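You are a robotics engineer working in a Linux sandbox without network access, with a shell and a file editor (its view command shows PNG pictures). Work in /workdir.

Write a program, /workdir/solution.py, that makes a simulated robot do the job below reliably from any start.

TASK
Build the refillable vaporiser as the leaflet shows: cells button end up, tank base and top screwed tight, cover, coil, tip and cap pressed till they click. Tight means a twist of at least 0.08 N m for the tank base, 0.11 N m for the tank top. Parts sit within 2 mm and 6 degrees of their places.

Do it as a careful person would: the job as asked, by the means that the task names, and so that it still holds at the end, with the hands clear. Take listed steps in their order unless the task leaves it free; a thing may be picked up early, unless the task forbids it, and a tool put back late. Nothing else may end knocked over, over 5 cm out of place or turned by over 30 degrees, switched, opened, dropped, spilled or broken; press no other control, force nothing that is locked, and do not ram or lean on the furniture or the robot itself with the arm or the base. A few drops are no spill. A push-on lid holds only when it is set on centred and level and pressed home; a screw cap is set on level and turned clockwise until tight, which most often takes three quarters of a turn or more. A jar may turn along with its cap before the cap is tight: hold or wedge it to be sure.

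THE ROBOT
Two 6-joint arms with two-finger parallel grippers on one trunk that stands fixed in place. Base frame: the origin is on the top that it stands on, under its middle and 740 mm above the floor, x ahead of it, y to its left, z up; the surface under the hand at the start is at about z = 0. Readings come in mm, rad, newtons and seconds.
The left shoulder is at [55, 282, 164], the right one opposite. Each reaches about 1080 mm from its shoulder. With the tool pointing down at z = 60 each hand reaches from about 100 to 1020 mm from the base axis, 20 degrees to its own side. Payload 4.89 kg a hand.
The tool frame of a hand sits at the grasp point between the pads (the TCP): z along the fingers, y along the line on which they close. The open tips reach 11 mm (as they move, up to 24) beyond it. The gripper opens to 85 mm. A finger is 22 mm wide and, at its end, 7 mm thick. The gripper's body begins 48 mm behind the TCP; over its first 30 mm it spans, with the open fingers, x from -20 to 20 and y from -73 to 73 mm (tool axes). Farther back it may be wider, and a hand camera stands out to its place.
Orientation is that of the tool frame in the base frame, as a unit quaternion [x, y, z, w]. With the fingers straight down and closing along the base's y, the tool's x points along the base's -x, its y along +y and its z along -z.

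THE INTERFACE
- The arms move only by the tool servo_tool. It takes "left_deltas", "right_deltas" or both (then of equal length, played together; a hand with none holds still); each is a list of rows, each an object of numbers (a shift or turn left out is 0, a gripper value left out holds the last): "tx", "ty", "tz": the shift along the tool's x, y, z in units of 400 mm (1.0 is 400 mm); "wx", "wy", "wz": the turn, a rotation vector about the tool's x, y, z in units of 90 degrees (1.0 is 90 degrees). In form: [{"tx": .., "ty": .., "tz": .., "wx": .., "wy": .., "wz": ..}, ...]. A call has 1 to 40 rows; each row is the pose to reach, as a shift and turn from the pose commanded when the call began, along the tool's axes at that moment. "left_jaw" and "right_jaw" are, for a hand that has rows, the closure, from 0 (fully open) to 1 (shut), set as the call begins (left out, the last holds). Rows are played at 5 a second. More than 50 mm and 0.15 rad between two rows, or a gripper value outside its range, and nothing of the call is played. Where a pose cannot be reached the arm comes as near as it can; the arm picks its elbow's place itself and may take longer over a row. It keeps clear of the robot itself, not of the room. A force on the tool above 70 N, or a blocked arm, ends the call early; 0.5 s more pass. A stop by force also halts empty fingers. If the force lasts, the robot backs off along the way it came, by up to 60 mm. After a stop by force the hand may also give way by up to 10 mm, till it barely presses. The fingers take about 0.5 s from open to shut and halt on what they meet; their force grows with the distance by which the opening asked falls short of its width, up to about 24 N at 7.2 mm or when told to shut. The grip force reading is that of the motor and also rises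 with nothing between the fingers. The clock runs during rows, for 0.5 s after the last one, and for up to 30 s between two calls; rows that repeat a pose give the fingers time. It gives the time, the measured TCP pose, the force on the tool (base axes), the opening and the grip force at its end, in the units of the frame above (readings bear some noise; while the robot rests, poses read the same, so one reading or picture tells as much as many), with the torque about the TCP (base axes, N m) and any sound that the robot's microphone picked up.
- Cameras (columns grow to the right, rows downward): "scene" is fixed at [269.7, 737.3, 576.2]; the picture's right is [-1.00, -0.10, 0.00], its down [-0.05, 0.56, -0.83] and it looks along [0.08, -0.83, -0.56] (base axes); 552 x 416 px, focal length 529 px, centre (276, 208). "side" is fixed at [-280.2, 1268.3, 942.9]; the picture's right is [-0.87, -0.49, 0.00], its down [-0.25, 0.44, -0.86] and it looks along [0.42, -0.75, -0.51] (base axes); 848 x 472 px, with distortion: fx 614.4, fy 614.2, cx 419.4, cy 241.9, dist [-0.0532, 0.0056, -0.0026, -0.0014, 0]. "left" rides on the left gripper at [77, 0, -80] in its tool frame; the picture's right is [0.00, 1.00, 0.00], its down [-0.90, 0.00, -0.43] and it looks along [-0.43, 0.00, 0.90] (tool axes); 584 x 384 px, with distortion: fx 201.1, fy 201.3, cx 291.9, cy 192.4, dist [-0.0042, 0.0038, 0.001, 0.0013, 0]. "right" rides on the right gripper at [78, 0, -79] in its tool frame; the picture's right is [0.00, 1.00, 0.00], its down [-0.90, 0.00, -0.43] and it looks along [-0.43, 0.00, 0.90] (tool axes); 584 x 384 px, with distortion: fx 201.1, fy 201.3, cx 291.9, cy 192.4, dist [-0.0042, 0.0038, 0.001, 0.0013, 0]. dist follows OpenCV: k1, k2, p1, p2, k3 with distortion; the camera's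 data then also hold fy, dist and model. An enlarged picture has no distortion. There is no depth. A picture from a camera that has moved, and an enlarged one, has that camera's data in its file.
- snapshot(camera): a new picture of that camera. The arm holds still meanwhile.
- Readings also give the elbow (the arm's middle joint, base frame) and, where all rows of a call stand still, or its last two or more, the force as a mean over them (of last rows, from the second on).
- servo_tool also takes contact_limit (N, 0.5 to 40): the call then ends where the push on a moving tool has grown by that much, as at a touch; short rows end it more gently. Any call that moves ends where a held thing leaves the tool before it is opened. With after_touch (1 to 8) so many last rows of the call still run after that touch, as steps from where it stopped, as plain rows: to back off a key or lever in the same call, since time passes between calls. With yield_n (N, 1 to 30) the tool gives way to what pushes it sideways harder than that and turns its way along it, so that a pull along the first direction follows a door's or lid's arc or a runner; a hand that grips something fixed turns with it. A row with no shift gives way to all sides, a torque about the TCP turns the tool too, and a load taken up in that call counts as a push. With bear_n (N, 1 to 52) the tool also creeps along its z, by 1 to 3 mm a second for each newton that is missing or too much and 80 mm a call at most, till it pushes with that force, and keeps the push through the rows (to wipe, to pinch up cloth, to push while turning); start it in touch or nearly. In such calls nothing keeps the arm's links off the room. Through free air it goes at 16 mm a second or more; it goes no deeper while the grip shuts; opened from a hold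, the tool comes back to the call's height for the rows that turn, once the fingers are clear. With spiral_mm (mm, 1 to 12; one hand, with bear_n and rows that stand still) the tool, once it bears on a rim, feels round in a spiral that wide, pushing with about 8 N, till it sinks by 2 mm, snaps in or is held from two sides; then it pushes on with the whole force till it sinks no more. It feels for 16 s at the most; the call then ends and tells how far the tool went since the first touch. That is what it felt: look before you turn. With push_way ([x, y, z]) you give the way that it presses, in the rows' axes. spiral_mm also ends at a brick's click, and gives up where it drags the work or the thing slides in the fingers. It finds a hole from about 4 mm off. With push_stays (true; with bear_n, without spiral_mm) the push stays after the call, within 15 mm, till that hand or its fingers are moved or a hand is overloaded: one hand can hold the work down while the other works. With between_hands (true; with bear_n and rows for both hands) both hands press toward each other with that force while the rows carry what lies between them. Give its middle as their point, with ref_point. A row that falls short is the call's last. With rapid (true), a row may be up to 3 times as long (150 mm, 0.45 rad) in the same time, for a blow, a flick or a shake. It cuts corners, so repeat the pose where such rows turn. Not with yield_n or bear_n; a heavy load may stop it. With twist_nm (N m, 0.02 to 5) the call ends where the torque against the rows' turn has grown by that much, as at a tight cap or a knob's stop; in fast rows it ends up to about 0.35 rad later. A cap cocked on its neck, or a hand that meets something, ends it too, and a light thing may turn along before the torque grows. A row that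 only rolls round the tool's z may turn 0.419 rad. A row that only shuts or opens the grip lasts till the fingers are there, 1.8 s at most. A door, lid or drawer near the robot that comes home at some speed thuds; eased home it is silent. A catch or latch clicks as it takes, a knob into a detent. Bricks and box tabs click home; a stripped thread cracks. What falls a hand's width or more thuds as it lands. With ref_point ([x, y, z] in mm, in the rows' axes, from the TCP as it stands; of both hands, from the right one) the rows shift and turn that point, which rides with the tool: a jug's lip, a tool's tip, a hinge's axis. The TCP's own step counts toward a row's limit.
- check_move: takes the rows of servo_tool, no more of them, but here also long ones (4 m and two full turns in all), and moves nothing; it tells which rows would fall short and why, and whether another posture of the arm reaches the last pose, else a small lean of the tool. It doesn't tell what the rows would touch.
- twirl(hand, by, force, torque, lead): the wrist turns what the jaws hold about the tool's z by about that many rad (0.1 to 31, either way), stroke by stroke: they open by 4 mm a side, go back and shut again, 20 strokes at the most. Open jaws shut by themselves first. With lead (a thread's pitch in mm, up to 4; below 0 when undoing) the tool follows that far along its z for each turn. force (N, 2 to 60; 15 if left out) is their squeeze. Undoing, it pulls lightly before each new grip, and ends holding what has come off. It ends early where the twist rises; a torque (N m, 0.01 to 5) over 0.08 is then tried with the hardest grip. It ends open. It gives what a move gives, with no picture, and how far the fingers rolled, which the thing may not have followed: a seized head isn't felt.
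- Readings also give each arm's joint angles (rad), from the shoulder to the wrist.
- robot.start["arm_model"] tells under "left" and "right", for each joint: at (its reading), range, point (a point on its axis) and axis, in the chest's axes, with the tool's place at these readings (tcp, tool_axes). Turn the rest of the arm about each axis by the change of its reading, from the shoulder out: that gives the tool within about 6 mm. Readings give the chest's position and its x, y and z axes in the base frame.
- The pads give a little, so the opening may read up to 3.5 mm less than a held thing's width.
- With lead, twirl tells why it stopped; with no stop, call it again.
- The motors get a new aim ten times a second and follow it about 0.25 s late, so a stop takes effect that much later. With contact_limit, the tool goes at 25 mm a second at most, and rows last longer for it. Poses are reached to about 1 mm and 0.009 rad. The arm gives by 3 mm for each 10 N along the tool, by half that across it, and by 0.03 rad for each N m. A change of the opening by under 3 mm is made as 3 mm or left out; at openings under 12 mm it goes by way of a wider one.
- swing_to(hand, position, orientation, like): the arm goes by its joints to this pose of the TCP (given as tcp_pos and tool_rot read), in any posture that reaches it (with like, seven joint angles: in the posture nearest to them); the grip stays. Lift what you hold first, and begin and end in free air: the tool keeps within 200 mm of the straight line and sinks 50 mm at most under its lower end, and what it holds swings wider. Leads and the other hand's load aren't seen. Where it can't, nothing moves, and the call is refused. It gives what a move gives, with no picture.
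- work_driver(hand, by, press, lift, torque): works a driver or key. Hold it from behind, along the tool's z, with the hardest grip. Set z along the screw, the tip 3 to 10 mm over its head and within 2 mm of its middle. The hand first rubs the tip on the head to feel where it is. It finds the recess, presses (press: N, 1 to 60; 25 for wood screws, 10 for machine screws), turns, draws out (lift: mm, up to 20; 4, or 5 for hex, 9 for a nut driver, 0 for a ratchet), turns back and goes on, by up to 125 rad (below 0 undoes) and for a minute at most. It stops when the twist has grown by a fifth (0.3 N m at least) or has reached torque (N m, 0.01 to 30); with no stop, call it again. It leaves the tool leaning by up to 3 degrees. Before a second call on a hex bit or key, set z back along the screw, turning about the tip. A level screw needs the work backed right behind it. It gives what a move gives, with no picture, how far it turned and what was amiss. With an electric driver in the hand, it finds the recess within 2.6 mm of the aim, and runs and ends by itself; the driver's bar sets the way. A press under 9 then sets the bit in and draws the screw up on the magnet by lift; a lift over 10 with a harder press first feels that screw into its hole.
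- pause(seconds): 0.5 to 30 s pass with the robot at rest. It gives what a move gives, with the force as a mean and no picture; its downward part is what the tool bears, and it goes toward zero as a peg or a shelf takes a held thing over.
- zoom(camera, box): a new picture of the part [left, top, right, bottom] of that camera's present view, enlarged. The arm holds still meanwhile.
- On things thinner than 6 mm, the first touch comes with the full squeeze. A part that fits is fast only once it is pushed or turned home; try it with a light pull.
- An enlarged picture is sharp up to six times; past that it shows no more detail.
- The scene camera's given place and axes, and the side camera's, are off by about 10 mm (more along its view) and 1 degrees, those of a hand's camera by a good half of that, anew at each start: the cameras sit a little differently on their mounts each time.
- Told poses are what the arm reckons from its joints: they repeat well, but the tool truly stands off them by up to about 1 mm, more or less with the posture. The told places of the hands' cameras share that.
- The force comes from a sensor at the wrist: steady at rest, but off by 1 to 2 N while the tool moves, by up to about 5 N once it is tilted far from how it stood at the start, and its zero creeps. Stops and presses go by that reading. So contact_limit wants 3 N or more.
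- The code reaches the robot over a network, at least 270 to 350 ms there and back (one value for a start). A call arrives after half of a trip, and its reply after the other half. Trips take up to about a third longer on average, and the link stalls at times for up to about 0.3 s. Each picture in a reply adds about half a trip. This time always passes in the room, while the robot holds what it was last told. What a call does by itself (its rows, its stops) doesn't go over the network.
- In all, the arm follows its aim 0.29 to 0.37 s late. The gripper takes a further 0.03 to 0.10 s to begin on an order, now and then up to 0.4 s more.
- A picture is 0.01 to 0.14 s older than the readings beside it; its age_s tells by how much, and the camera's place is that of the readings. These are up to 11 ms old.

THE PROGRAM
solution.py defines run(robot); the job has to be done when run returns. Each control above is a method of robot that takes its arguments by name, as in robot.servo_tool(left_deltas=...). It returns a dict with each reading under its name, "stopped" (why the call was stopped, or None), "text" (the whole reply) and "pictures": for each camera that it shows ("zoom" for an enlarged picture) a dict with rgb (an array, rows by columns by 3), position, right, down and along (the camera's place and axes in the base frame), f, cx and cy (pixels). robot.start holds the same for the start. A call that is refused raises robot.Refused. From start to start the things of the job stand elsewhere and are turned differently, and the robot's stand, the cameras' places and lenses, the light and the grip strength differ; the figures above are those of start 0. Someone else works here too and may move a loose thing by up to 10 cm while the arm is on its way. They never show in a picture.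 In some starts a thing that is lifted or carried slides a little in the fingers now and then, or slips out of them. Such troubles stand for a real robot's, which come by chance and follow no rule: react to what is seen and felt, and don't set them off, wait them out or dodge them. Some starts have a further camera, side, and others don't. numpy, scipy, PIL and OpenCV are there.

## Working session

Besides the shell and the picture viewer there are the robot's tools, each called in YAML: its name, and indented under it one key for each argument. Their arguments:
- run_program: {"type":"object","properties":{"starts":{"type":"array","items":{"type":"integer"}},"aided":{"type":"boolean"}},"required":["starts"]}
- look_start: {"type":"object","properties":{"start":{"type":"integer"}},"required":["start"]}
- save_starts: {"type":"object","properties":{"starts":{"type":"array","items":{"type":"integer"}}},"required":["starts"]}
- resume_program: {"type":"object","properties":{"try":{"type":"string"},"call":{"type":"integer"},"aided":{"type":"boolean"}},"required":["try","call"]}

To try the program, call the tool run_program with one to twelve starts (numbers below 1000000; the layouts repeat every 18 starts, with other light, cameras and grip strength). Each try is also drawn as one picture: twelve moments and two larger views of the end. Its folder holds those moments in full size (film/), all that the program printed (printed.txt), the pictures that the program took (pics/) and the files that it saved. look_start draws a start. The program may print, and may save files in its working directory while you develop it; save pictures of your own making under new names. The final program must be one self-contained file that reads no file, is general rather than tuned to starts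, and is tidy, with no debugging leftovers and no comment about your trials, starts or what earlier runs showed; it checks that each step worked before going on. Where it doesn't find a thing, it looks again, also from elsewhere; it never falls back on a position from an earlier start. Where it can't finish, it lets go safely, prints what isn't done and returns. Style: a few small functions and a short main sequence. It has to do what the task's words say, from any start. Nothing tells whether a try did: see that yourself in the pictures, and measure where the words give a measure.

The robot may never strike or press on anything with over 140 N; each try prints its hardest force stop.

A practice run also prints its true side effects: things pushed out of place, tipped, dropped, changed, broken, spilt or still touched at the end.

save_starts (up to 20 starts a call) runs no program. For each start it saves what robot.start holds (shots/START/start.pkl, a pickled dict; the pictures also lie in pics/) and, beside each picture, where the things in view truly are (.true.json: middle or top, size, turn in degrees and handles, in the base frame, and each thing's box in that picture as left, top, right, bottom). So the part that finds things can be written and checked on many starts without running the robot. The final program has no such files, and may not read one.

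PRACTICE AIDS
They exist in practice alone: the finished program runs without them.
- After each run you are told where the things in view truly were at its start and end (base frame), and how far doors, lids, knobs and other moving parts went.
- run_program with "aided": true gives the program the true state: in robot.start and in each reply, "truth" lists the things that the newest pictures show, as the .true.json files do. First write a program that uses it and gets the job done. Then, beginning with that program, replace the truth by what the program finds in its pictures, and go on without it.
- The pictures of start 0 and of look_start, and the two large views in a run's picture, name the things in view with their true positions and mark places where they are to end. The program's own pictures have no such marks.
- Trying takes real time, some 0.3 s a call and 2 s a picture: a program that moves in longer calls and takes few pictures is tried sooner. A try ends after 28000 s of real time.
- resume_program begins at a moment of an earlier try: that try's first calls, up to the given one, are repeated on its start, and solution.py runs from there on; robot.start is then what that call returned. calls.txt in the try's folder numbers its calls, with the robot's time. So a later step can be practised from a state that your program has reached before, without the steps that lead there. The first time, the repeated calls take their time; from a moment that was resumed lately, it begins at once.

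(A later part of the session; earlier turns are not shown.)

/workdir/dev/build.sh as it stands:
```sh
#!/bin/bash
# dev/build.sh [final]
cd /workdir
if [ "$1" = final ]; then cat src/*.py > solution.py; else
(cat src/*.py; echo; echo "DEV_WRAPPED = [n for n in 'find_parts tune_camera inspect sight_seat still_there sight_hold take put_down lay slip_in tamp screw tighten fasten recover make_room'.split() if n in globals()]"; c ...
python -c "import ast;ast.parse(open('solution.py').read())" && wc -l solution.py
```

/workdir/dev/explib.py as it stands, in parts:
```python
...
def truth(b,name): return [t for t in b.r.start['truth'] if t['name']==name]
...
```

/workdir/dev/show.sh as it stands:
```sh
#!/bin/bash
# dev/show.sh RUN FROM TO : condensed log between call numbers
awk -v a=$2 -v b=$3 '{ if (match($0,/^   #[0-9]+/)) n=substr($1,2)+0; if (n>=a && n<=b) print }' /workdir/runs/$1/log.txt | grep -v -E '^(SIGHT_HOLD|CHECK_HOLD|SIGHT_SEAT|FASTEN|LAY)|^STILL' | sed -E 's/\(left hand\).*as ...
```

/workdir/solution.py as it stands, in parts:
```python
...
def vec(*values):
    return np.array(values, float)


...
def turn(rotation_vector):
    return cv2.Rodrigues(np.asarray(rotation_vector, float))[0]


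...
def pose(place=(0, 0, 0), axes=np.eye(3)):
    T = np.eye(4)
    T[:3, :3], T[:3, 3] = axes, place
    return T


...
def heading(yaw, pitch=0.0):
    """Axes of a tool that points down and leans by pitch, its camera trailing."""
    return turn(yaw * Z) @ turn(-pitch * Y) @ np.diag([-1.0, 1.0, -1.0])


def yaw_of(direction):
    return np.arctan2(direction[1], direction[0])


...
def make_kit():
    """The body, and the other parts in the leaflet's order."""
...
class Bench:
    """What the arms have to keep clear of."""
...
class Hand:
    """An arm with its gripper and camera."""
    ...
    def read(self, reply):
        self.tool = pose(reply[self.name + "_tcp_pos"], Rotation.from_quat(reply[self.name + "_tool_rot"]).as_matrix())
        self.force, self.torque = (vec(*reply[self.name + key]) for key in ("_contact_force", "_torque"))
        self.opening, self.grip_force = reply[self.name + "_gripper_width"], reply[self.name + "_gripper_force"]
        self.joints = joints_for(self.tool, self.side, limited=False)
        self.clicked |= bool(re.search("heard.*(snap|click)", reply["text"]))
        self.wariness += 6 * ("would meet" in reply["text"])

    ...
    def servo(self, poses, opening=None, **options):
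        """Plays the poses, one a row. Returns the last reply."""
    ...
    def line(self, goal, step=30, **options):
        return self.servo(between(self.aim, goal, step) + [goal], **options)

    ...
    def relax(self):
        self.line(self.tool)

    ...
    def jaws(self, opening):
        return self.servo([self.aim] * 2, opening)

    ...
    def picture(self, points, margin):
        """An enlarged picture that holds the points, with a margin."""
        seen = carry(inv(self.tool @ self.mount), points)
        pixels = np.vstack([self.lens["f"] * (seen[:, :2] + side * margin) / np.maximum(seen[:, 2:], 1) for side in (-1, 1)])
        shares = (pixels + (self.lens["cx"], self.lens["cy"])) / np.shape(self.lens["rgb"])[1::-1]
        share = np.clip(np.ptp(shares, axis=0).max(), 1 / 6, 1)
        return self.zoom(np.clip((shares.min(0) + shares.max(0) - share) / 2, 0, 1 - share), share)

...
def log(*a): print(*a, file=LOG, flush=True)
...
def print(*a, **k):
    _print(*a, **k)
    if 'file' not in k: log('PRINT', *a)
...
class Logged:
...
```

```bash
cd /workdir && cat src/50_motion.py; cat dev/tail_seal.py | head -40
```

```text
# -------------------------------------------------------------------- motion

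GIVE = 0.3      # mm by which the arm gives along the tool for each newton
BOARD_SLOPE = 0.51
PARKED = vec(1.6, -0.05, 0.6, 3.1, np.pi / 2, 0)      # stretched upward, out of the other arm's way
ASIDE = vec(0, -0.35, 1.0, 0.65, np.pi / 2, 0)
MOST_STEPS = 30


class Bench:
    """What the arms have to keep clear of."""

    def __init__(self, parts):
        self.front_edge, self.back_wall, self.right_wall = -60.0, 630.0, -530.0
        self.rows = np.arange(-800.0, 1000.0, 4.0)
        self.board_edge = np.full(len(self.rows), 380.0)     # for each row, where a leaning leaflet begins
        self.clutter = np.zeros((0, 3))
        self.level = 80.0       # till the bench is charted, anything may stand this high anywhere
        self.parts = parts      # the body, and the parts that are still loose
        self.tint = None        # of the bench top in the hand's pictures
        self.surveys = 0
        self.in_doubt = False   # whether all of this should be looked at anew
        self.tree = None

    def rebuild(self, without=()):
        clouds = [carry(part.place, part.skin) for part in self.parts if part.place is not None and part not in without]
        self.tree = cKDTree(np.vstack([self.clutter, vec(0, 0, 0)] + clouds))

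    def admit(self, spheres):
        """Moves the walls back to where they leave room for spheres that are known to be free."""
        x, y, _, r = spheres.T
        self.back_wall, self.right_wall = max(self.back_wall, (x + r).max() + 4), min(self.right_wall, (y - r).min() - 4)

    def holds(self, spots):
        x, y = spots[..., 0], spots[..., 1]
        back = np.minimum(self.back_wall, np.interp(y, self.rows, self.board_edge))
        return (x > self.front_edge) & (x < back - 6) & (y > self.right_wall)

    def gap(self, spheres):
        """For each row of spheres, the least gap to the room and to the things on the bench, up to 40 mm."""
        x, y, z, r = np.moveaxis(spheres, -1, 0)
        gap = np.minimum(y - self.right_wall, self.back_wall - x)
        edge = ndimage.minimum_filter1d(self.board_edge, 3)
        for aside in (0, -15, 15, -40, 40, -70, 70):
            ahead = np.interp(y + aside, self.rows, edge) - x
            board = np.maximum(0.89 * ahead + 0.45 * z, z - 270)
            gap = np.minimum(gap, np.hypot(np.maximum(board, 0), aside) + np.minimum(board, 0) * (aside == 0))
        low = z - r < 220
        gap[low] = np.minimum(gap[low], self.tree.query(spheres[low][:, :3], distance_upper_bound=120)[0])
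        return np.minimum((gap - r).min(-1), 40)


class Hand:
    """An arm with its gripper and camera."""

    def __init__(self, robot, name, bench):
        self.robot, self.name, self.bench, self.side = robot, name, bench, 1 if name == "left" else -1
        self.mount, self.other = NOMINAL_MOUNT, None
        self.grasp = None                   # how it holds a part, while it does
        self.clicked = self.tuned = False
        self.wariness = 0                   # further room that it leaves to the robot, once a move was cut short for that
        self.bumps = 0
        self.lens = robot.start["pictures"][name]
        self.read(robot.start)
        self.aim = self.tool                # the pose last commanded, from which rows count

    def read(self, reply):
        self.tool = pose(reply[self.name + "_tcp_pos"], Rotation.from_quat(reply[self.name + "_tool_rot"]).as_matrix())
        self.force, self.torque = (vec(*reply[self.name + key]) for key in ("_contact_force", "_torque"))
        self.opening, self.grip_force = reply[self.name + "_gripper_width"], reply[self.name + "_gripper_force"]
        self.joints = joints_for(self.tool, self.side, limited=False)
        self.clicked |= bool(re.search("heard.*(snap|click)", reply["text"]))
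        self.wariness += 6 * ("would meet" in reply["text"])

    def rows(self, poses):
        steps = [inv(self.aim) @ T for T in poses]
        return [dict(zip(("tx", "ty", "tz", "wx", "wy", "wz"),
                         np.r_[S[:3, 3] / 400, rotation_vector(S[:3, :3]) / (np.pi / 2)].tolist())) for S in steps]

    def servo(self, poses, opening=None, **options):
        """Plays the poses, one a row. Returns the last reply."""
        if opening is not None:
            options[self.name + "_jaw"] = float(np.clip(1 - opening / 85, 0, 1))
        for first in range(0, len(poses), 40):
            batch = poses[first:first + 40]
            reply = self.robot.servo_tool(**{self.name + "_deltas": self.rows(batch)}, **options)
            self.read(reply)
            off = norm(self.tool[:3, 3] - batch[-1][:3, 3])
            if reply["stopped"] or off > 4.5 and "bear_n" not in options:
                self.aim = self.tool
                break
            if "bear_n" in options:
                push = np.clip(self.force[2], 0, options["bear_n"])
                self.aim = self.tool @ pose((min(push / 3, 1) + GIVE * push) * Z)
                break
            self.aim = between(batch[-1], self.tool, off / 3.5 + 1e-9)[0] if off < 2.5 else self.tool
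        return reply

    def line(self, goal, step=30, **options):
        return self.servo(between(self.aim, goal, step) + [goal], **options)

    def rise(self, height):
        self.line(shifted(self.tool, height * Z), 15)

    def relax(self):
        self.line(self.tool)

    def roll(self, angle, step, **options):
        """Turns about the axis of what it holds, else about its own; clockwise from above where the angle is positive."""
        count = int(abs(angle) / step) + 1
        turns = [angle * min(k / count, 1) for k in range(1, count + 3)]
        pivot, axis = (0 * Z, Z) if self.grasp is None else (self.grasp.hold[:3, 3], -self.grasp.hold[:3, 2])
        return self.servo([self.aim @ turned(np.eye(4), by * axis, pivot) for by in turns], **options)

    def jaws(self, opening):
        return self.servo([self.aim] * 2, opening)

    def pause(self, seconds=0.5):
        self.read(self.robot.pause(seconds=seconds))

    def zoom(self, corner, share):
        """An enlarged picture of a share of the camera's view, from a corner given in shares too."""
        box = np.r_[corner, corner + share] * np.tile(np.shape(self.lens["rgb"])[1::-1], 2)
        return View(self.robot.zoom(camera=self.name, box=box.tolist())["pictures"]["zoom"], self)

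    def picture(self, points, margin):
        """An enlarged picture that holds the points, with a margin."""
        seen = carry(inv(self.tool @ self.mount), points)
        pixels = np.vstack([self.lens["f"] * (seen[:, :2] + side * margin) / np.maximum(seen[:, 2:], 1) for side in (-1, 1)])
        shares = (pixels + (self.lens["cx"], self.lens["cy"])) / np.shape(self.lens["rgb"])[1::-1]
        share = np.clip(np.ptp(shares, axis=0).max(), 1 / 6, 1)
        return self.zoom(np.clip((shares.min(0) + shares.max(0) - share) / 2, 0, 1 - share), share)

    def spheres(self):
        arm, tools = arm_spheres(self.joints, self.side)
        hand = np.vstack([hand_spheres(self.opening), pad_spheres(self.opening)])
        return np.hstack([arm, spheres_at(tools, hand)])[0]

    def gaps(self, joints, opening, load=None, touching=False):
        """For rows of joint angles, the least gap to anything. Pads and load may be touching the bench top."""
        arm, tools = arm_spheres(joints, self.side)
        hand, tips = spheres_at(tools, hand_spheres(opening)), pad_spheres(opening)
        if load is not None:
            tips = np.vstack([tips, np.c_[load, np.full(len(load), 2.0)]])
        tips = spheres_at(tools, tips)
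        moving = np.hstack([arm[:, 4:] + (0, 0, 0, 4), hand])
        everything = np.hstack([moving, tips])
        lowest = moving if touching else everything
        others = np.vstack([STAND + (0, 0, 0, 6), self.other.spheres() + (0, 0, 0, 20)])
        to_robot = np.min([gap_between(np.hstack([arm[:, 1:3], moving, tips[:, ::7]]), others),
                           gap_between(np.hstack([arm[:, 22:], hand, tips[:, ::7]]), arm[:, :10]) - 24,
                           gap_between(arm[:, 4:11], POLE) - 36, gap_between(hand[:, :1], arm[:, 14:25])], 0)
        to_top = (lowest[..., 2] - lowest[..., 3]).min(1) + 5 - self.bench.level
        return np.min([self.bench.gap(everything), to_top, to_robot - self.wariness], 0)

    def room(self, poses, opening, load=None):
        """The least gap at each of the tool's poses; far below zero where the arm doesn't reach."""
        joints = [joints_for(T, self.side) for T in poses]
        reached = np.array([j is not None for j in joints])
        gaps = np.full(len(poses), -999.0)
        if reached.any():
            gaps[reached] = self.gaps(vec(*[j for j in joints if j is not None]), opening, load, touching=True)
        return gaps

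    def load(self):
        return np.zeros((0, 3)) if self.grasp is None else self.grasp.part.outposts(self.grasp.hold)

    def route(self, goal, opening):
        """Joint angles that lead to the goal through free air, or None."""
        def gaps(way):
            return self.gaps(way, opening, self.load())

        def lifted(joints, height):
            tool = arm_spheres(joints, self.side)[1][0]
            low = carry(tool, np.vstack([pad_spheres(opening)[:, :3], self.load()]))[:, 2].min()
            higher = joints_for(shifted(tool, max(height - low, 0) * Z), self.side)
            return joints if higher is None else higher

        def rated(stops):
            stops = [self.joints, *stops, goal]
            way = np.vstack([np.linspace(a, b, int(abs(b - a).max() / 0.025) + 2)[1:] for a, b in zip(stops, stops[1:])])
            gain = 0.4 * np.arange(len(way))
            needed = np.minimum(np.clip(min(first, last), 3, 12), np.minimum(first + gain, last + gain[::-1])) - 1.5
            if (gaps(way[::6]) < needed[::6]).any() or ((found := gaps(way)) < needed).any():
                return np.inf, way
            return len(way) + np.maximum(25 - found, 0).sum(), way
        first, last = gaps(vec(self.joints, goal))
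        near = norm((arm_spheres(goal, self.side)[1][0] - self.tool)[:2, 3]) < 115
        headroom = max(95, self.bench.parts[0].height + 15)
        chance = np.random.default_rng(self.bumps)
        plain = [[]] * int(near) + [[lifted(self.joints, z), lifted(goal, z)] for z in headroom + vec(0, 40, 90, 160)]
        detours = ([lifted(self.joints, z), np.clip((self.joints + goal) / 2 + chance.normal(0, .4, 6), JOINT_LOW, JOINT_HIGH),
                    lifted(goal, z)] for z in chance.uniform(headroom, 330, 300))
        for ways in (plain, itertools.islice(detours, 30), detours)[self.bumps > 0:] if last >= -4 else ():
            cost, way = min(map(rated, ways), key=lambda pair: pair[0])
            if cost < np.inf:
                return way
        return None

    def swing(self, joints, opening=None):
        """Goes through free air to the joint angles, setting the jaws on the way."""
        self.bench.rebuild()
        way = None if joints is None else self.route(joints, max(self.opening, opening or 0))
        if way is None:
            raise Setback(f"the {self.name} arm finds no free way")
        dense, poses = arm_spheres(way, self.side)[1], [self.aim]
        for k, (T, after) in enumerate(zip(dense, dense[1:])):
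            step = inv(poses[-1]) @ after
            longest = 25 if k < 4 or k > len(dense) - 6 else 43
            if norm(step[:3, 3]) > longest or norm(rotation_vector(step[:3, :3])) > 0.13:
                poses += between(poses[-1], T, 45, 0.14)
        reply = self.servo(poses[1:] + between(poses[-1], dense[-1], 45, 0.14) + [dense[-1]], opening)
        self.bumps = self.bumps + 1 if "force" in str(reply["stopped"]) else 0
        if reply["stopped"] or norm(self.tool[:3, 3] - dense[-1][:3, 3]) > 6:
            raise Setback(f"the {self.name} arm fell short: {reply['stopped'] or 'it keeps clear of the robot'}")

    def may_go(self, first, last, opening):
        """Whether there is a free way to the first pose, and the robot lets the arm take it and go straight on to the last."""
        if (way := self.route(joints_for(first, self.side), opening)) is None:
            return False
        poses = [*arm_spheres(way[::-(len(way) // 30 + 1)][::-1], self.side)[1], *between(first, last, 15)]
        return "short" not in self.robot.check_move(**{self.name + "_deltas": self.rows(poses[-40:])})["text"]

    def travel(self, goal, opening=None):
        self.swing(joints_for(goal, self.side), opening)

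    def viewpoint(self, point, axes, distance, slant=0.0):
        """The tool's pose for a look at a point, along a line that slants from the tool's z toward the fingers."""
        return pose(point - axes @ (self.mount[:3, 3] + distance * turn(-slant * Y) @ Z), axes)



def run(robot):
    robot = Logged(robot); STATE['robot'] = robot; STATE['in'] = ['x']
    body, *parts = make_kit(); bench = Bench([body]); bench.tint = vec(-.5, .05)
    hand, other = Hand(robot, "left", bench), Hand(robot, "right", bench); hand.other, other.other = other, hand
    make_room(hand)
    def where(): return robot.truth['seal ring'][-1][1]
    c = vec(*where()['centre']); R = heading(0)
    hand.travel(pose(c + 130 * Z, R), 41)
    def shot(name):
        v = hand.picture(carry(hand.tool, vec((0, 0, 22))), 22); cv2.imwrite(name + '.jpg', v.rgb[:, :, ::-1])
    def side(name):
        s = robot.start['pictures']['scene']; d = carry(hand.tool, 22 * Z) - s['position']
        u, v = s['cx'] + s['f'] * (d @ s['right']) / (d @ s['along']), s['cy'] + s['f'] * (d @ s['down']) / (d @ s['along'])
        cv2.imwrite(name + '_s.jpg', np.asarray(robot.zoom(camera='scene', box=[u - 40, v - 30, u + 40, v + 30])['pictures']['zoom']['rgb'])[:, :, ::-1])
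    hand.line(pose(vec(*c[:2], 37.5), R), 6); hand.jaws(27.3); hand.line(pose(c + 130 * Z, R)); R = heading(-np.pi / 2)
    c = vec(360, 20, 0); hand.line(pose(c + 130 * Z, R)); hand.line(pose(c + 30 * Z, R)); hand.line(pose(c + 24 * Z, R), 2)
    side('held'); hand.jaws(41); shot('open'); c0 = vec(*where()['centre'])
    for w in (27.5, 26, 22, 20, 18, 15):
        t = where(); p = (c + vec(*t['centre']) - c0) * (1, 1, 0)
        if t['centre'][2] > 3: _print('not flat', t); break
        hand.line(pose(p + 30 * Z, R), 6); hand.line(pose(p + 23.3 * Z, R), 3); hand.jaws(w); hand.pause(1); a = hand.opening, hand.grip_force, hand.tool[2, 3]; side(f'grip{w}'); out = []
        for z in (26, 30, 45):
            hand.line(pose(p + z * Z, R), 1); shot(f'lift{w}_{z}'); out.append((hand.opening, hand.grip_force, where()['centre'][2], where().get('tilt')))
        _print('ask', w, a, out)
        if where()['centre'][2] > 10: hand.line(pose(p + 25 * Z, R), 4)
        hand.jaws(41); shot('open')
    hand.rise(50)
```

```bash
cd /workdir
cat > dev/tail_hook.py <<'E'


def run(robot):
    first = robot.snapshot(camera='left')
    class R:
        start = dict(first); Refused = robot.Refused
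        def __getattr__(s, n): return getattr(robot, n)
    r = R(); r.start['pictures'] = {'left': first['pictures']['left'], 'right': first['pictures']['left']}
    rob = Logged(r); STATE['robot'] = rob; STATE['in'] = ['x']
    body, *parts = make_kit(); bench = Bench([body]); bench.tint = vec(-.5, .05)
    hand, other = Hand(rob, "left", bench), Hand(rob, "right", bench); hand.other, other.other = other, hand
    C = vec(*hand.tool[:2, 3], 0); A = hand.tool[:3, :3].copy()
    A = heading(yaw_of(A[:, 1]) - np.pi / 2)
    def at(z, ex=0, ey=0, roll=0): return pose(C + A @ vec(ex, ey, 0) + z * Z, A @ turn(roll * Z))
    def state(name):
        v = hand.picture(vec(C + 98 * Z), 22); cv2.imwrite(f'{rob.n:03d}_{name}.jpg', v.rgb[:, :, ::-1])
        t = rob.truth['seal ring'][-1][1]; log('STATE', name, t['centre'], t.get('tilt'), 'at', rob.truth['seal ring'][-1][0], rob.n)
        return t['centre'][2], t.get('tilt')
    def push(opening, roll, forces, low=116):
        hand.line(at(134, roll=roll)); hand.jaws(opening); out = []
        hand.line(at(low, roll=roll), 2, contact_limit=4); out.append(hand.tool[2, 3])
        for f in forces: hand.servo([hand.aim] * 6, bear_n=f); out.append(hand.tool[2, 3])
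        hand.relax(); hand.line(at(134, roll=roll)); return out
    for ex, ey in TRIALS:
        hand.line(at(128, ex, ey)); hand.line(at(125.3, ex, ey), 1); off = A.T @ (hand.tool[:3, 3] - C)
        hand.jaws(41); hand.line(at(134)); out = [off[:2].round(1), state('open')]
        for roll in (0, ROLL, 0, ROLL):
            if out[-1][0] < 96.5: break
            out += [push(NARROW, roll, FORCES), state('narrow')]
        for roll in (0, ROLL, 0, ROLL):
            if out[-1][0] < 96.5: break
            out += [push(24.5, roll, (8,)), state('wide')]
        print(ex, ey, *out)
        if out[-1][0] > 96.5: break
        hand.line(at(134), opening=41); hand.line(at(117.5), 4, contact_limit=4); hand.jaws(27.3); hand.line(at(130), 3); print('   lifted', state('lifted'), hand.opening, hand.grip_force)
TRIALS = [(0, 0), (1, 0), (0, 1), (-1, 0), (0, -1), (.7, .7), (-1.5, 0), (0, 1.5)]
ROLL, NARROW, FORCES = np.pi / 2, 17, (10, 20)
E
dev/build.sh && cat dev/tail_hook.py >> solution.py; grep -n "^#\?540\|^540\| 540" runs/038_start3/calls.txt | head -3; sed -n 536,546p runs/038_start3/calls.txt | cut -c1-150
```

```text
1775 solution.py
540:540 1105.4 s zoom
536 1097.8 s servo_tool
537 1099.4 s servo_tool
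538 1103.9 s servo_tool
539 1104.4 s zoom
540 1105.4 s zoom
541 1107.2 s servo_tool
542 1111.3 s servo_tool
543 1114.0 s servo_tool
544 1115.3 s servo_tool
545 1116.7 s servo_tool
546 1118.2 s servo_tool
```

```bash
cd /workdir && python - <<'E'
s=open('dev/tail_hook.py').read()
s=s.replace("    for ex, ey in TRIALS:","    ROLL = np.sign(hand.joints[5]) * np.pi / 2\n    for ex, ey in TRIALS:").replace("ROLL, NARROW, FORCES = np.pi / 2, 17, (10, 20)","NARROW, FORCES = 17, (10, 20)")
open('dev/tail_hook.py','w').write(s)
E
dev/build.sh && cat dev/tail_hook.py >> solution.py
```

```text
1775 solution.py
```

resume_program:
  try: "038_start3"
  call: 540
  aided: true

```text
start 3: the program crashed; ended at 1106 s after 1 calls; force stops 0; side effects: w tank seal is still touched; picture: runs/039_start3/film.png
truly, at the start (base frame, mm): vaporiser body middle [365.0, -15.0, 38.0], turned -148.0 degrees; battery cell middle [468.0, 135.0, 33.0], turned 92.0 degrees; battery cell middle [371.0, -109.0, 33.0], turned 137.0 degrees; air ring middle [334.0, -179.0, 17.0], turned -90.0 degrees; seal ring middle [334.0, -231.0, 16.0], turned -90.0 degrees; tank tube middle [323.0, -371.0, 13.0], turned -66.0 degrees; cell cover middle [289.0, 217.0, 8.0], turned -134.0 degrees; tank base middle [304.0, 138.0, 15.0], turned -164.0 degrees; heating coil middle [166.0, -203.0, 6.0], turned 15.0 degrees; tank top middle [479.0, 81.0, 12.0], turned 163.0 degrees; drip tip middle [234.0, -217.0, 8.0], turned 50.0 degrees; dust cap middle [285.0, -34.0, 7.0], turned 38.0 degrees; leaflet middle [608.0, 565.0, 133.0], turned -90.0 degrees; dosing plunger middle [384.0, 394.0, 63.0], turned -90.0 degrees; dosing plunger middle [384.0, 350.0, 63.0], turned -90.0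 degrees; dosing plunger middle [384.0, 306.0, 63.0], turned -90.0 degrees
truly, at the end (base frame, mm): vaporiser body middle [369.0, -19.0, 38.0], turned -155.0 degrees; battery cell middle [395.0, -7.0, 39.0], turned 72.0 degrees; battery cell middle [373.0, -17.0, 39.0], turned 95.0 degrees; air ring middle [346.0, -30.0, 89.0], turned 174.0 degrees; seal ring middle [347.0, -29.0, 134.0], turned -155.0 degrees; tank tube middle [323.0, -371.0, 13.0], turned -66.0 degrees; cell cover middle [384.0, -12.0, 68.0], turned -155.0 degrees; tank base middle [346.0, -30.0, 87.0], turned -154.0 degrees; heating coil middle [346.0, -30.0, 106.0], turned 94.0 degrees; tank top middle [479.0, 81.0, 12.0], turned 163.0 degrees; drip tip middle [234.0, -217.0, 8.0], turned 50.0 degrees; dust cap middle [285.0, -34.0, 7.0], turned 38.0 degrees; leaflet middle [618.0, 29.0, 133.0], turned -92.0 degrees; dosing plunger middle [384.0, 306.0, 63.0], turned -90.0 degrees; thumb nut middle [294.0, 315.0, 9.0], turned -90.0 degrees; dosing plunger middle [384.0, 350.0, 63.0], turned -90.0 degrees
Traceback (most recent call last):
  File "solution.py", line 1786, in run
    hand, other = Hand(rob, "left", bench), Hand(rob, "right", bench); hand.other, other.other = other, hand
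                  ~~~~^^^^^^^^^^^^^^^^^^^^
  File "solution.py", line 834, in __init__
    self.read(robot.start)
    ~~~~~~~~~^^^^^^^^^^^^^
  File "solution.py", line 838, in read
    self.tool = pose(reply[self.name + "_tcp_pos"], Rotation.from_quat(reply[self.name + "_tool_rot"]).as_matrix())
                     ~~~~~^^^^^^^^^^^^^^^^^^^^^^^^
KeyError: 'left_tcp_pos'
```

```bash
cd /workdir && sed -i "s/start = dict(first); Refused/start = dict(robot.pause(seconds=.5)); Refused/" dev/tail_hook.py && dev/build.sh && cat dev/tail_hook.py >> solution.py
```

```text
1775 solution.py
```

resume_program:
  try: "038_start3"
  call: 540
  aided: true

```text
start 3: the program ran to its end; ended at 1372 s after 162 calls; force stops 0; side effects: w tank seal is still touched; picture: runs/040_start3/film.png
truly, at the start (base frame, mm): vaporiser body middle [365.0, -15.0, 38.0], turned -148.0 degrees; battery cell middle [468.0, 135.0, 33.0], turned 92.0 degrees; battery cell middle [371.0, -109.0, 33.0], turned 137.0 degrees; air ring middle [334.0, -179.0, 17.0], turned -90.0 degrees; seal ring middle [334.0, -231.0, 16.0], turned -90.0 degrees; tank tube middle [323.0, -371.0, 13.0], turned -66.0 degrees; cell cover middle [289.0, 217.0, 8.0], turned -134.0 degrees; tank base middle [304.0, 138.0, 15.0], turned -164.0 degrees; heating coil middle [166.0, -203.0, 6.0], turned 15.0 degrees; tank top middle [479.0, 81.0, 12.0], turned 163.0 degrees; drip tip middle [234.0, -217.0, 8.0], turned 50.0 degrees; dust cap middle [285.0, -34.0, 7.0], turned 38.0 degrees; leaflet middle [608.0, 565.0, 133.0], turned -90.0 degrees; dosing plunger middle [384.0, 394.0, 63.0], turned -90.0 degrees; dosing plunger middle [384.0, 350.0, 63.0], turned -90.0 degrees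; dosing plunger middle [384.0, 306.0, 63.0], turned -90.0 degrees
truly, at the end (base frame, mm): vaporiser body middle [370.0, -19.0, 38.0], turned -156.0 degrees; air ring middle [347.0, -30.0, 89.0], turned 173.0 degrees; seal ring middle [346.0, -29.0, 112.0], turned -155.0 degrees; tank tube middle [323.0, -371.0, 13.0], turned -66.0 degrees; cell cover middle [385.0, -13.0, 68.0], turned -156.0 degrees; tank base middle [347.0, -30.0, 87.0], turned -154.0 degrees; heating coil middle [347.0, -30.0, 106.0], turned 94.0 degrees; tank top middle [479.0, 81.0, 12.0], turned 163.0 degrees; drip tip middle [234.0, -217.0, 8.0], turned 50.0 degrees; dust cap middle [285.0, -34.0, 7.0], turned 38.0 degrees; leaflet middle [618.0, 29.0, 133.0], turned -92.0 degrees; dosing plunger middle [384.0, 306.0, 63.0], turned -90.0 degrees; thumb nut middle [294.0, 315.0, 9.0], turned -90.0 degrees; dosing plunger middle [384.0, 350.0, 63.0], turned -90.0 degrees; dosing plunger middle [384.0, 394.0, 63.0], turned -90.0 degrees; thumb nut middle [294.0, 385.0, 9.0], turned -90.0 degrees
0 0 [ 0.1 -0.2] (95.0, 1)
   lifted (107.0, 0) 28.5 3.8
1 0 [ 1.2 -0.1] (100.0, 24) [np.float64(130.0), np.float64(129.5), np.float64(129.2)] (100.0, 22) [np.float64(130.7), np.float64(125.8), np.float64(125.6)] (95.0, 0)
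   lifted (107.0, 1) 28.5 3.4
0 1 [0.4 0.8] (99.0, 10) [np.float64(126.1), np.float64(125.8), np.float64(126.0)] (95.0, 0)
   lifted (108.0, 0) 28.5 4.9
-1 0 [-0.9  0.7] (100.0, 24) [np.float64(129.9), np.float64(129.0), np.float64(127.5)] (100.0, 15) [np.float64(129.5), np.float64(127.6), np.float64(125.7)] (95.0, 0)
   lifted (109.0, 6) 28.8 4.4
0 -1 [-0.4 -1.3] (100.0, 25) [np.float64(129.9), np.float64(125.7), np.float64(126.0)] (95.0, 1)
   lifted (107.0, 1) 28.5 3.6
0.7 0.7 [0.9 1.4] (100.0, 13) [np.float64(127.1), np.float64(125.9), np.float64(126.2)] (95.0, 0)
   lifted (112.0, 1) 28.5 3.6
-1.5 0 [-1.7  0.2] (100.0, 24) [np.float64(130.1), np.float64(129.7), np.float64(128.8)] (100.0, 15) [np.float64(129.0), np.float64(126.0), np.float64(125.8)] (95.0, 1)
   lifted (108.0, 1) 28.5 3.4
0 1.5 [-0.  2.] (101.0, 23) [np.float64(126.0), np.float64(125.6), np.float64(125.9)] (95.0, 0)
   lifted (112.0, 3) 28.5 3.0
```

```bash
cd /workdir; grep "search tamp" runs/038_start8/log.txt; dev/show.sh 038_start3 993 997 | grep -v "jaw=85\|identify" | cut -c1-150; dev/show.sh 038_start6 172 182 | grep -v "jaw=85" | cut -c1-170;  dev/show.sh 038_start6 212 334 | grep -v "jaw=85\|identify [^t]\|identify tank top\|identify tube" | cut -c1-170
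```

```text
  search tamp seal ring 0.18 off [-0.5 -0.8  0.5] n 392
 #993 t2054 l9 jaw=45 p 390.9 -7.8 224.1 F -1.9 0.4 1.1 w 45.2 0.0 
 measure k[156, 157] body 0:0.64 0:0.45 0:0.25 0:0.19 0:0.20 0:0.18 [369.1 -19.6 0. ] yaw -156.4 (vs truth@994 [0.1 0.4 0. ] tilt 0 yaw -157.0)
 #995 t2064 l9 jaw=45 p 272.3 -59.8 250.4 F -1.1 0.7 0.7 w 45.2 0.1 
 search sight_seat body 0.69 off [0. 0. 0.] n 996
 fit k[158] sight_seat body borne 0.55 moved [ 0.2 -0. 0. ] 0.3deg -> [369.3 -19.6 0. ] yaw -156.5 (vs truth@996 [0.3 0.4 0. ] tilt 0 yaw -157.0)
 fit k[159] sight_seat body borne 0.43 moved [0.18 0.13 0. ] 0.0deg -> [369.4 -19.4 0. ] yaw -156.5 (vs truth@996 [0.4 0.6 0. ] tilt 0 yaw -157.0)
PRINT Setback: the body is not where it was
RECOVER body
FIND_PARTS
 #172 t324 l2 p 486.9 -235.6 99.6 F 1 1.5 8.2 w 0.0 29.0 
 #173 t325 l2 p 485.3 -236.1 108.1 F -0.2 0 -0.2 w 0.0 26.0 
 #174 t327 l3 p 485.1 -235.9 133.3 F -0.5 -0.3 -0.2 w 0.0 26.0 
 #175 t330 l6 jaw=45 p 441 -127 202.8 F 0.2 -0.2 -0.3 w 45.3 0.2 
 search sight_seat body 0.73 off [0.3 0. 0. ] n 176
 fit k[45] sight_seat body borne 0.82 moved [0.08 0.05 0. ] 0.2deg -> [ 480.2 -220.4 0. ] yaw 111.8 (vs truth@176 [0.2 0.6 0. ] tilt 0 yaw 112.0)
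 fit k[46] sight_seat body borne 0.82 moved [ 0. -0. 0.] 0.0deg -> [ 480.2 -220.4 0. ] yaw 111.8 (vs truth@176 [0.2 0.6 0. ] tilt 0 yaw 112.0)
 grasp building=False pitch -0>0 w 30.0 at [351.6 5.4 26. ] yaw -135
INSPECT tank base
 #177 t341 l35 jaw=45 p 300.1 -48.6 141.7 F 0.2 -0.5 -0.5 w 45.3 0.1 
 #179 t344 l6 jaw=45 p 372.3 24.4 116 F -0.2 -0.4 -0.3 w 45.3 0.1 
 identify tank base 0.17 [351.2 4.5 0. ] yaw 0.0 (vs truth@180 [276.2 226.5 0.2] tilt 0 yaw -87.0)
 measure k[47, 48] tank base 0:0.25 21:0.25 21:0.26 21:0.25 21:0.21 180:0.40 103:0.17 103:0.20 None 
PRINT Setback: the tank base is not where it was seen
RECOVER body
 #181 t348 l4 p 372.4 24 156.5 F 0.1 -0.5 -0.2 w 45.3 0.0 
FIND_PARTS
 identify tank base 0.29 [ 75.7 -220.4 0. ] yaw 0.0 (vs truth@216 [0.7 1.6 0.2] tilt 0 yaw -87.0)
INSPECT body
 #217 t419 l40 jaw=45 p 450.8 -151.6 202.5 F -0.2 -0.2 0.1 w 45.3 0.3 
 #219 t422 l6 jaw=45 p 488.6 -247.4 175.2 F -0.3 0.1 -0.1 w 45.3 0.0 
 measure k[49, 50] body 0:0.77 0:0.55 0:0.51 0:0.31 [ 479.9 -220.3 0. ] yaw 111.9 (vs truth@220 [-0.1 0.7 0. ] tilt 0 yaw 112.0)
 #221 t429 l5 jaw=45 p 439.8 -127.3 202 F 0 -0.3 0.1 w 45.3 0.0 
 search sight_seat body 0.75 off [-0.4 0. 0. ] n 222
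 fit k[51] sight_seat body borne 0.83 moved [ 0.05 -0.28 0. ] 0.1deg -> [ 479.6 -220.6 0. ] yaw 111.7 (vs truth@222 [-0.4 0.4 0. ] tilt 0 yaw 112.0)
 fit k[52] sight_seat body borne 0.83 moved [0. 0. 0.] 0.0deg -> [ 479.6 -220.6 0. ] yaw 111.7 (vs truth@222 [-0.4 0.4 0. ] tilt 0 yaw 112.0)
 grasp building=True pitch -0>0 w 25.0 at [ 75.7 -220.4 39.6] yaw 45
INSPECT tank base
 #223 t434 l12 jaw=45 p 127.3 -165.8 141.1 F 0.1 -0.4 -0.1 w 45.3 0.0 
 #225 t437 l8 jaw=45 p 50.3 -232.7 114.9 F 0.3 -0.2 -0.4 w 45.3 0.1 
 identify tank base 0.45 [ 75.3 -221.3 0. ] yaw 0.0 (vs truth@226 [0.3 0.7 0.2] tilt 0 yaw -87.0)
 measure k[53, 54] tank base 0:0.71 21:0.33 21:0.33 21:0.30 21:0.31 90:0.30 90:0.28 90:0.22 [ 75.5 -221.2 0. ] yaw 0.0 (vs truth@226 [0.5 0.8 0.2] tilt 0 yaw -87.0)
 #227 check_move every row is in reach
 grasp building=True pitch -0>0 w 25.0 at [ 75.5 -221.2 39.6] yaw 30
TAKE
 #228 t441 l4 jaw=37 p 75.4 -221 68.1 F -0.2 -0.5 0.2 w 37.2 0.1 
 fit k[55] still_there tank base borne 0.76 moved [-0.34 -0.16 -0.18] 0.0deg -> [ 75.2 -221.4 -0.2] yaw -0.0 z[-0.0, 0.0, 1.0] (vs truth@229 [0.2 0.6 0.1] tilt 0 yaw -87.
 #230 t444 l6 contact=5 p 75.5 -221.1 39.2 F -0.1 -0.2 0 w 37.2 0.1 
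 fit k[56] still_there tank base borne 0.73 moved [-0.34 -0.16 -0.18] 0.0deg -> [ 75.2 -221.4 -0.2] yaw 0.0 (vs truth@231 [0.2 0.6 0.1] tilt 0 yaw -87.0)
 fit k[57] sight_hold tank base borne 0.76 moved [-0.04 0.06 0.89] 0.1deg -> [ 75.5 -221.2 -0.9] yaw -0.0 z[0.002, 0.001, 1.0] (vs truth@232 [ 0.5 0.9 -0.6] tilt 0 yaw -8
 fit k[58] sight_hold tank base borne 0.76 moved [0.18 0.06 0.38] 2.1deg -> [ 75.6 -221.1 -0.9] yaw -0.0 z[-0.001, -0.001, 1.0] (vs truth@232 [ 0.6 0.9 -0.6] tilt 0 yaw -
 #233 t447 l2 jaw=16 p 75.5 -221 39.4 F -0.2 -0.2 -0.2 w 24.8 39.1 
 #234 t449 l4 p 75.4 -220.9 68.4 F -0.1 -0.3 -0.8 w 24.8 39.2 
 #235 t454 l18 p 470.1 -195.7 130.8 F 0 -0.3 -0.6 w 24.8 39.1 
 fit k[59] still_there body borne 0.65 moved [0.16 0.6 0.24] 0.0deg -> [ 479.7 -220. 0.2] yaw 111.7 (vs truth@236 [-0.3 1. 0.2] tilt 0 yaw 112.0)
 fit k[60] sight_hold tank base borne 0.78 moved [-0.07 -0.04 0.14] 0.1deg -> [ 470.2 -195.7 90.6] yaw 81.9 z[-0.007, -0.001, 1.0] (vs truth@237 [ 0.1 0.3 -1.2] tilt 1 ya
 fit k[61] sight_hold tank base borne 0.77 moved [ 0.14 -0.04 0.13] 1.7deg -> [ 470.1 -195.6 90.6] yaw 81.9 z[-0.005, -0.005, 1.0] (vs truth@237 [ 0.1 0.3 -1.2] tilt 1 ya
 slide 0.2
SLIP_IN tank base
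 #238 t456 l2 p 470.1 -195.8 131.7 F 0.2 -0.3 -0.5 w 24.8 39.1 
 #239 t459 l11 contact=4 p 470.3 -196.1 114.2 F 0.5 -0.2 0.7 w 24.8 39.7 stopped in row 10 changed by as much as was asked
 #240 t462 l8 bear=6 p 469.9 -196.2 114.2 F 1.1 -0.2 4.4 w 24.8 39.3 
 #241 t463 l2 p 470.1 -196.1 114.2 F 0.7 -0.5 0.5 w 24.8 39.3 
SCREW body tank base
 #242 t470 l30 bear=9 twist=0.07 p 470.1 -196.8 113.3 F -0.6 0.8 8.6 Tz 0.05 w 24.8 39.6 
 #243 t471 l2 p 469.9 -196.7 113.4 F 1.2 -1.4 2.7 w 24.8 39.7 
 #244 t473 l2 jaw=37 p 469.5 -196.4 112.3 F -0.1 -0.1 -0.2 w 36.9 0.0 
 #245 t474 l2 p 469.5 -196.4 112.3 F 0.1 -0.2 0.1 w 36.9 0.0 
 #246 t478 l13 p 469.5 -196.3 111.9 F -0.3 -0.6 0 w 36.9 0.1 
 #247 t480 l2 jaw=16 p 469.6 -196.1 112 F 0.2 -0.2 -0.1 w 24.8 38.8 
 #248 t489 l23 bear=9 twist=0.07 p 470 -196.6 111.5 F 0.1 -2 7.6 w 24.8 39.1 
 #249 t490 l2 p 469.9 -196.3 111.5 F 0.3 -2.1 2.4 w 24.8 39.1 
 #250 t492 l2 jaw=37 p 469.9 -196.3 110.6 F 0.2 -0.1 0 w 37.5 0.1 
 #251 t495 l13 p 469.7 -196.4 109.7 F 0.3 0.1 -0.3 w 37.5 0.1 
 #252 t497 l2 jaw=16 p 469.7 -195.7 111.5 F -0.2 0.1 2.3 w 24.8 33.4 
 #253 t504 l23 bear=9 twist=0.07 p 469.5 -195.7 110.8 F -0.7 0.9 8.9 w 24.8 33.3 
 #254 t506 l2 p 469.6 -195.7 110.8 F 0.4 -0.1 2.9 w 24.8 33.0 
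 #255 t507 l2 jaw=37 p 469.4 -195.7 110.3 F -0.4 -0.2 -0.1 w 36.9 0.0 
 #256 t511 l13 p 469.4 -195.8 110.2 F -0.3 -0.3 -0.3 w 36.9 0.1 
 #257 t512 l2 jaw=16 p 469.5 -195.4 110.9 F -0.4 2.2 2 w 24.8 32.1 
 #258 t520 l23 bear=9 twist=0.07 p 470.1 -195.8 110.2 F -0.2 2.7 10.7 w 24.8 32.2 
 #259 t521 l2 p 469.8 -195.9 110.3 F 0.6 0.6 2.8 w 24.8 31.7 
 #260 t523 l2 jaw=37 p 469.7 -196 109 F -0.1 -0.5 -0.1 w 36.9 0.0 
 #261 t526 l13 p 469.5 -196.2 108.8 F -0.2 0 -0.2 w 36.9 0.1 
 #262 t528 l2 jaw=16 p 469.2 -196.2 110.5 F -0.2 -0.1 2.9 w 24.8 38.7 
 #263 t533 l23 bear=9 twist=0.07 p 468.8 -196 110.2 F 0.2 -0.4 0.8 w 24.8 39.2 stopped in row 11 the torque grew by the amount asked
 #264 t534 l2 p 468.8 -196 110.2 F 0.1 -0.6 0.3 w 24.8 39.4 
 #265 t536 l2 jaw=37 p 468.8 -195.9 110.1 F -0.2 -0.5 0.1 w 36.9 0.1 
 #266 t537 l3 p 468.8 -195.9 110.1 F -0.1 -0.3 0.2 w 36.9 0.0 
TIGHTEN tank base
 #267 t538 l0 seconds=0.5 p 468.8 -195.9 110.1 F 0.1 -0.2 0.2 w 36.9 0.3 
 #268 t540 l2 jaw=16 p 468.8 -195.9 110.2 F -0.1 0.4 0.5 w 24.8 31.8 
 #269 t542 l3 bear=13 p 468.8 -195.9 110.2 F -2.2 3.1 14.3 w 24.8 31.8 
 #270 t543 l3 bear=14 p 468.8 -195.9 110.1 F -2.9 3.4 13.9 w 24.8 31.8 
 #271 t545 l3 bear=15 p 468.9 -195.9 110.1 F -2.3 3.2 14.2 w 24.8 32.1 
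 #272 t546 l3 bear=16 p 468.9 -195.9 110.1 F -3.1 3.4 16.5 Tz 0.06 w 24.8 32.0 
 #273 t548 l3 bear=17 p 469 -195.9 110.1 F -3.3 3.6 16.4 w 24.8 31.9 
 #274 t549 l3 bear=18 p 469 -195.9 110.1 F -3.6 3.9 18.3 w 24.8 32.7 
 #275 t551 l3 bear=19 p 469 -195.9 110 F -4.1 4.3 20.1 w 24.8 32.3 
 #276 t552 l3 bear=20 p 469.3 -196 109.8 F -4.3 4.1 20.3 w 24.8 32.7 
 #277 t554 l3 bear=21 p 469.3 -195.9 109.7 F -4.4 4.4 20.4 w 24.8 31.9 
 #278 t555 l3 bear=22 p 469.4 -195.9 109.6 F -4.2 5.1 22.4 Tz 0.05 w 24.8 32.3 
 #279 t557 l3 bear=23 p 469.4 -196.1 109.5 F -2.2 4.9 21.5 Tz 0.09 w 24.8 32.4 
 #280 t558 l3 bear=24 p 469.4 -196.1 109.5 F -2.2 4.6 23.9 Tz 0.07 w 24.8 32.0 
 #281 t560 l2 p 469.4 -196.1 109.5 F 0.6 1.3 7.7 Tz 0.06 w 24.8 32.1 
 #282 t561 l2 jaw=37 p 469.4 -196.1 109.4 F 0 -0.1 -0.2 w 36.9 0.1 
 #283 t564 l9 p 468.9 -195.8 105.4 F 0.1 -0.2 -0.1 w 36.9 0.0 
 #284 t566 l2 jaw=16 p 469 -195.8 105.6 F 0.2 0.2 0.7 Tz 0.06 w 30.1 39.5 
 #285 t567 l2 jaw=37 p 469 -195.8 105.6 F 0 -0.1 0 w 37.5 0.1 
PRINT Setback: the tank base is not on its seat
RECOVER body
 #286 t569 l4 p 468.8 -195.7 145.9 F 0.1 -0.3 -0.5 w 37.5 0.0 
FIND_PARTS
 identify tank base 0.18 [351.6 5. 0. ] yaw 0.0 (vs truth@321 [-118.4 202. -71.8] tilt 0 yaw 10.0)
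INSPECT body
 #322 t645 l40 jaw=45 p 452.3 -150.2 203.1 F -0.5 -0.2 -0.3 w 45.3 0.1 
 #323 t646 l1 jaw=45 p 452.2 -150.1 203 F -0.1 -0.3 -0.2 w 45.3 0.1 
 #325 t649 l6 jaw=45 p 486.1 -247.1 176 F 0.1 -0.3 -0.4 w 45.3 0.1 
 measure k[62, 63] body 0:0.68 0:0.53 0:0.40 0:0.28 0:0.24 [ 478.4 -219.7 0. ] yaw 109.6 (vs truth@326 [0.4 1.3 0. ] tilt 0 yaw 110.0)
 #327 t656 l6 jaw=45 p 425.1 -134.8 201.6 F -0.3 -0.4 -0.4 w 45.3 0.1 
 search sight_seat body 0.57 off [-0.3 0.2 0. ] n 328
 fit k[64] sight_seat body borne 0.64 moved [ 0.02 -0.18 0. ] 0.1deg -> [ 478.1 -219.6 0. ] yaw 109.6 (vs truth@328 [0.1 1.4 0. ] tilt 0 yaw 110.0)
 fit k[65] sight_seat body borne 0.64 moved [ 0.01 -0.01 0. ] 0.0deg -> [ 478.1 -219.7 0. ] yaw 109.5 (vs truth@328 [0.1 1.3 0. ] tilt 0 yaw 110.0)
 grasp building=False pitch -0>0 w 30.0 at [351.6 5. 26. ] yaw 23
INSPECT tank base
 #329 t662 l18 jaw=45 p 420.3 35.5 141.5 F 0 -0.5 -0.3 w 45.3 0.0 
 #331 t666 l9 jaw=45 p 325.2 -3.8 114.6 F -0.1 0 -0.2 w 45.3 0.0 
 identify tank base 0.10 [350.9 4.3 0. ] yaw 0.0 (vs truth@332 [-119.1 201.3 -71.8] tilt 0 yaw 10.0)
 measure k[66, 67] tank base 0:0.23 21:0.27 21:0.19 21:0.22 21:0.20 None 
PRINT Setback: the tank base is not where it was seen
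RECOVER body
 #333 t670 l4 p 325 -3.7 154.5 F -0.1 -0.6 -0.7 w 45.3 0.0 
FIND_PARTS
```

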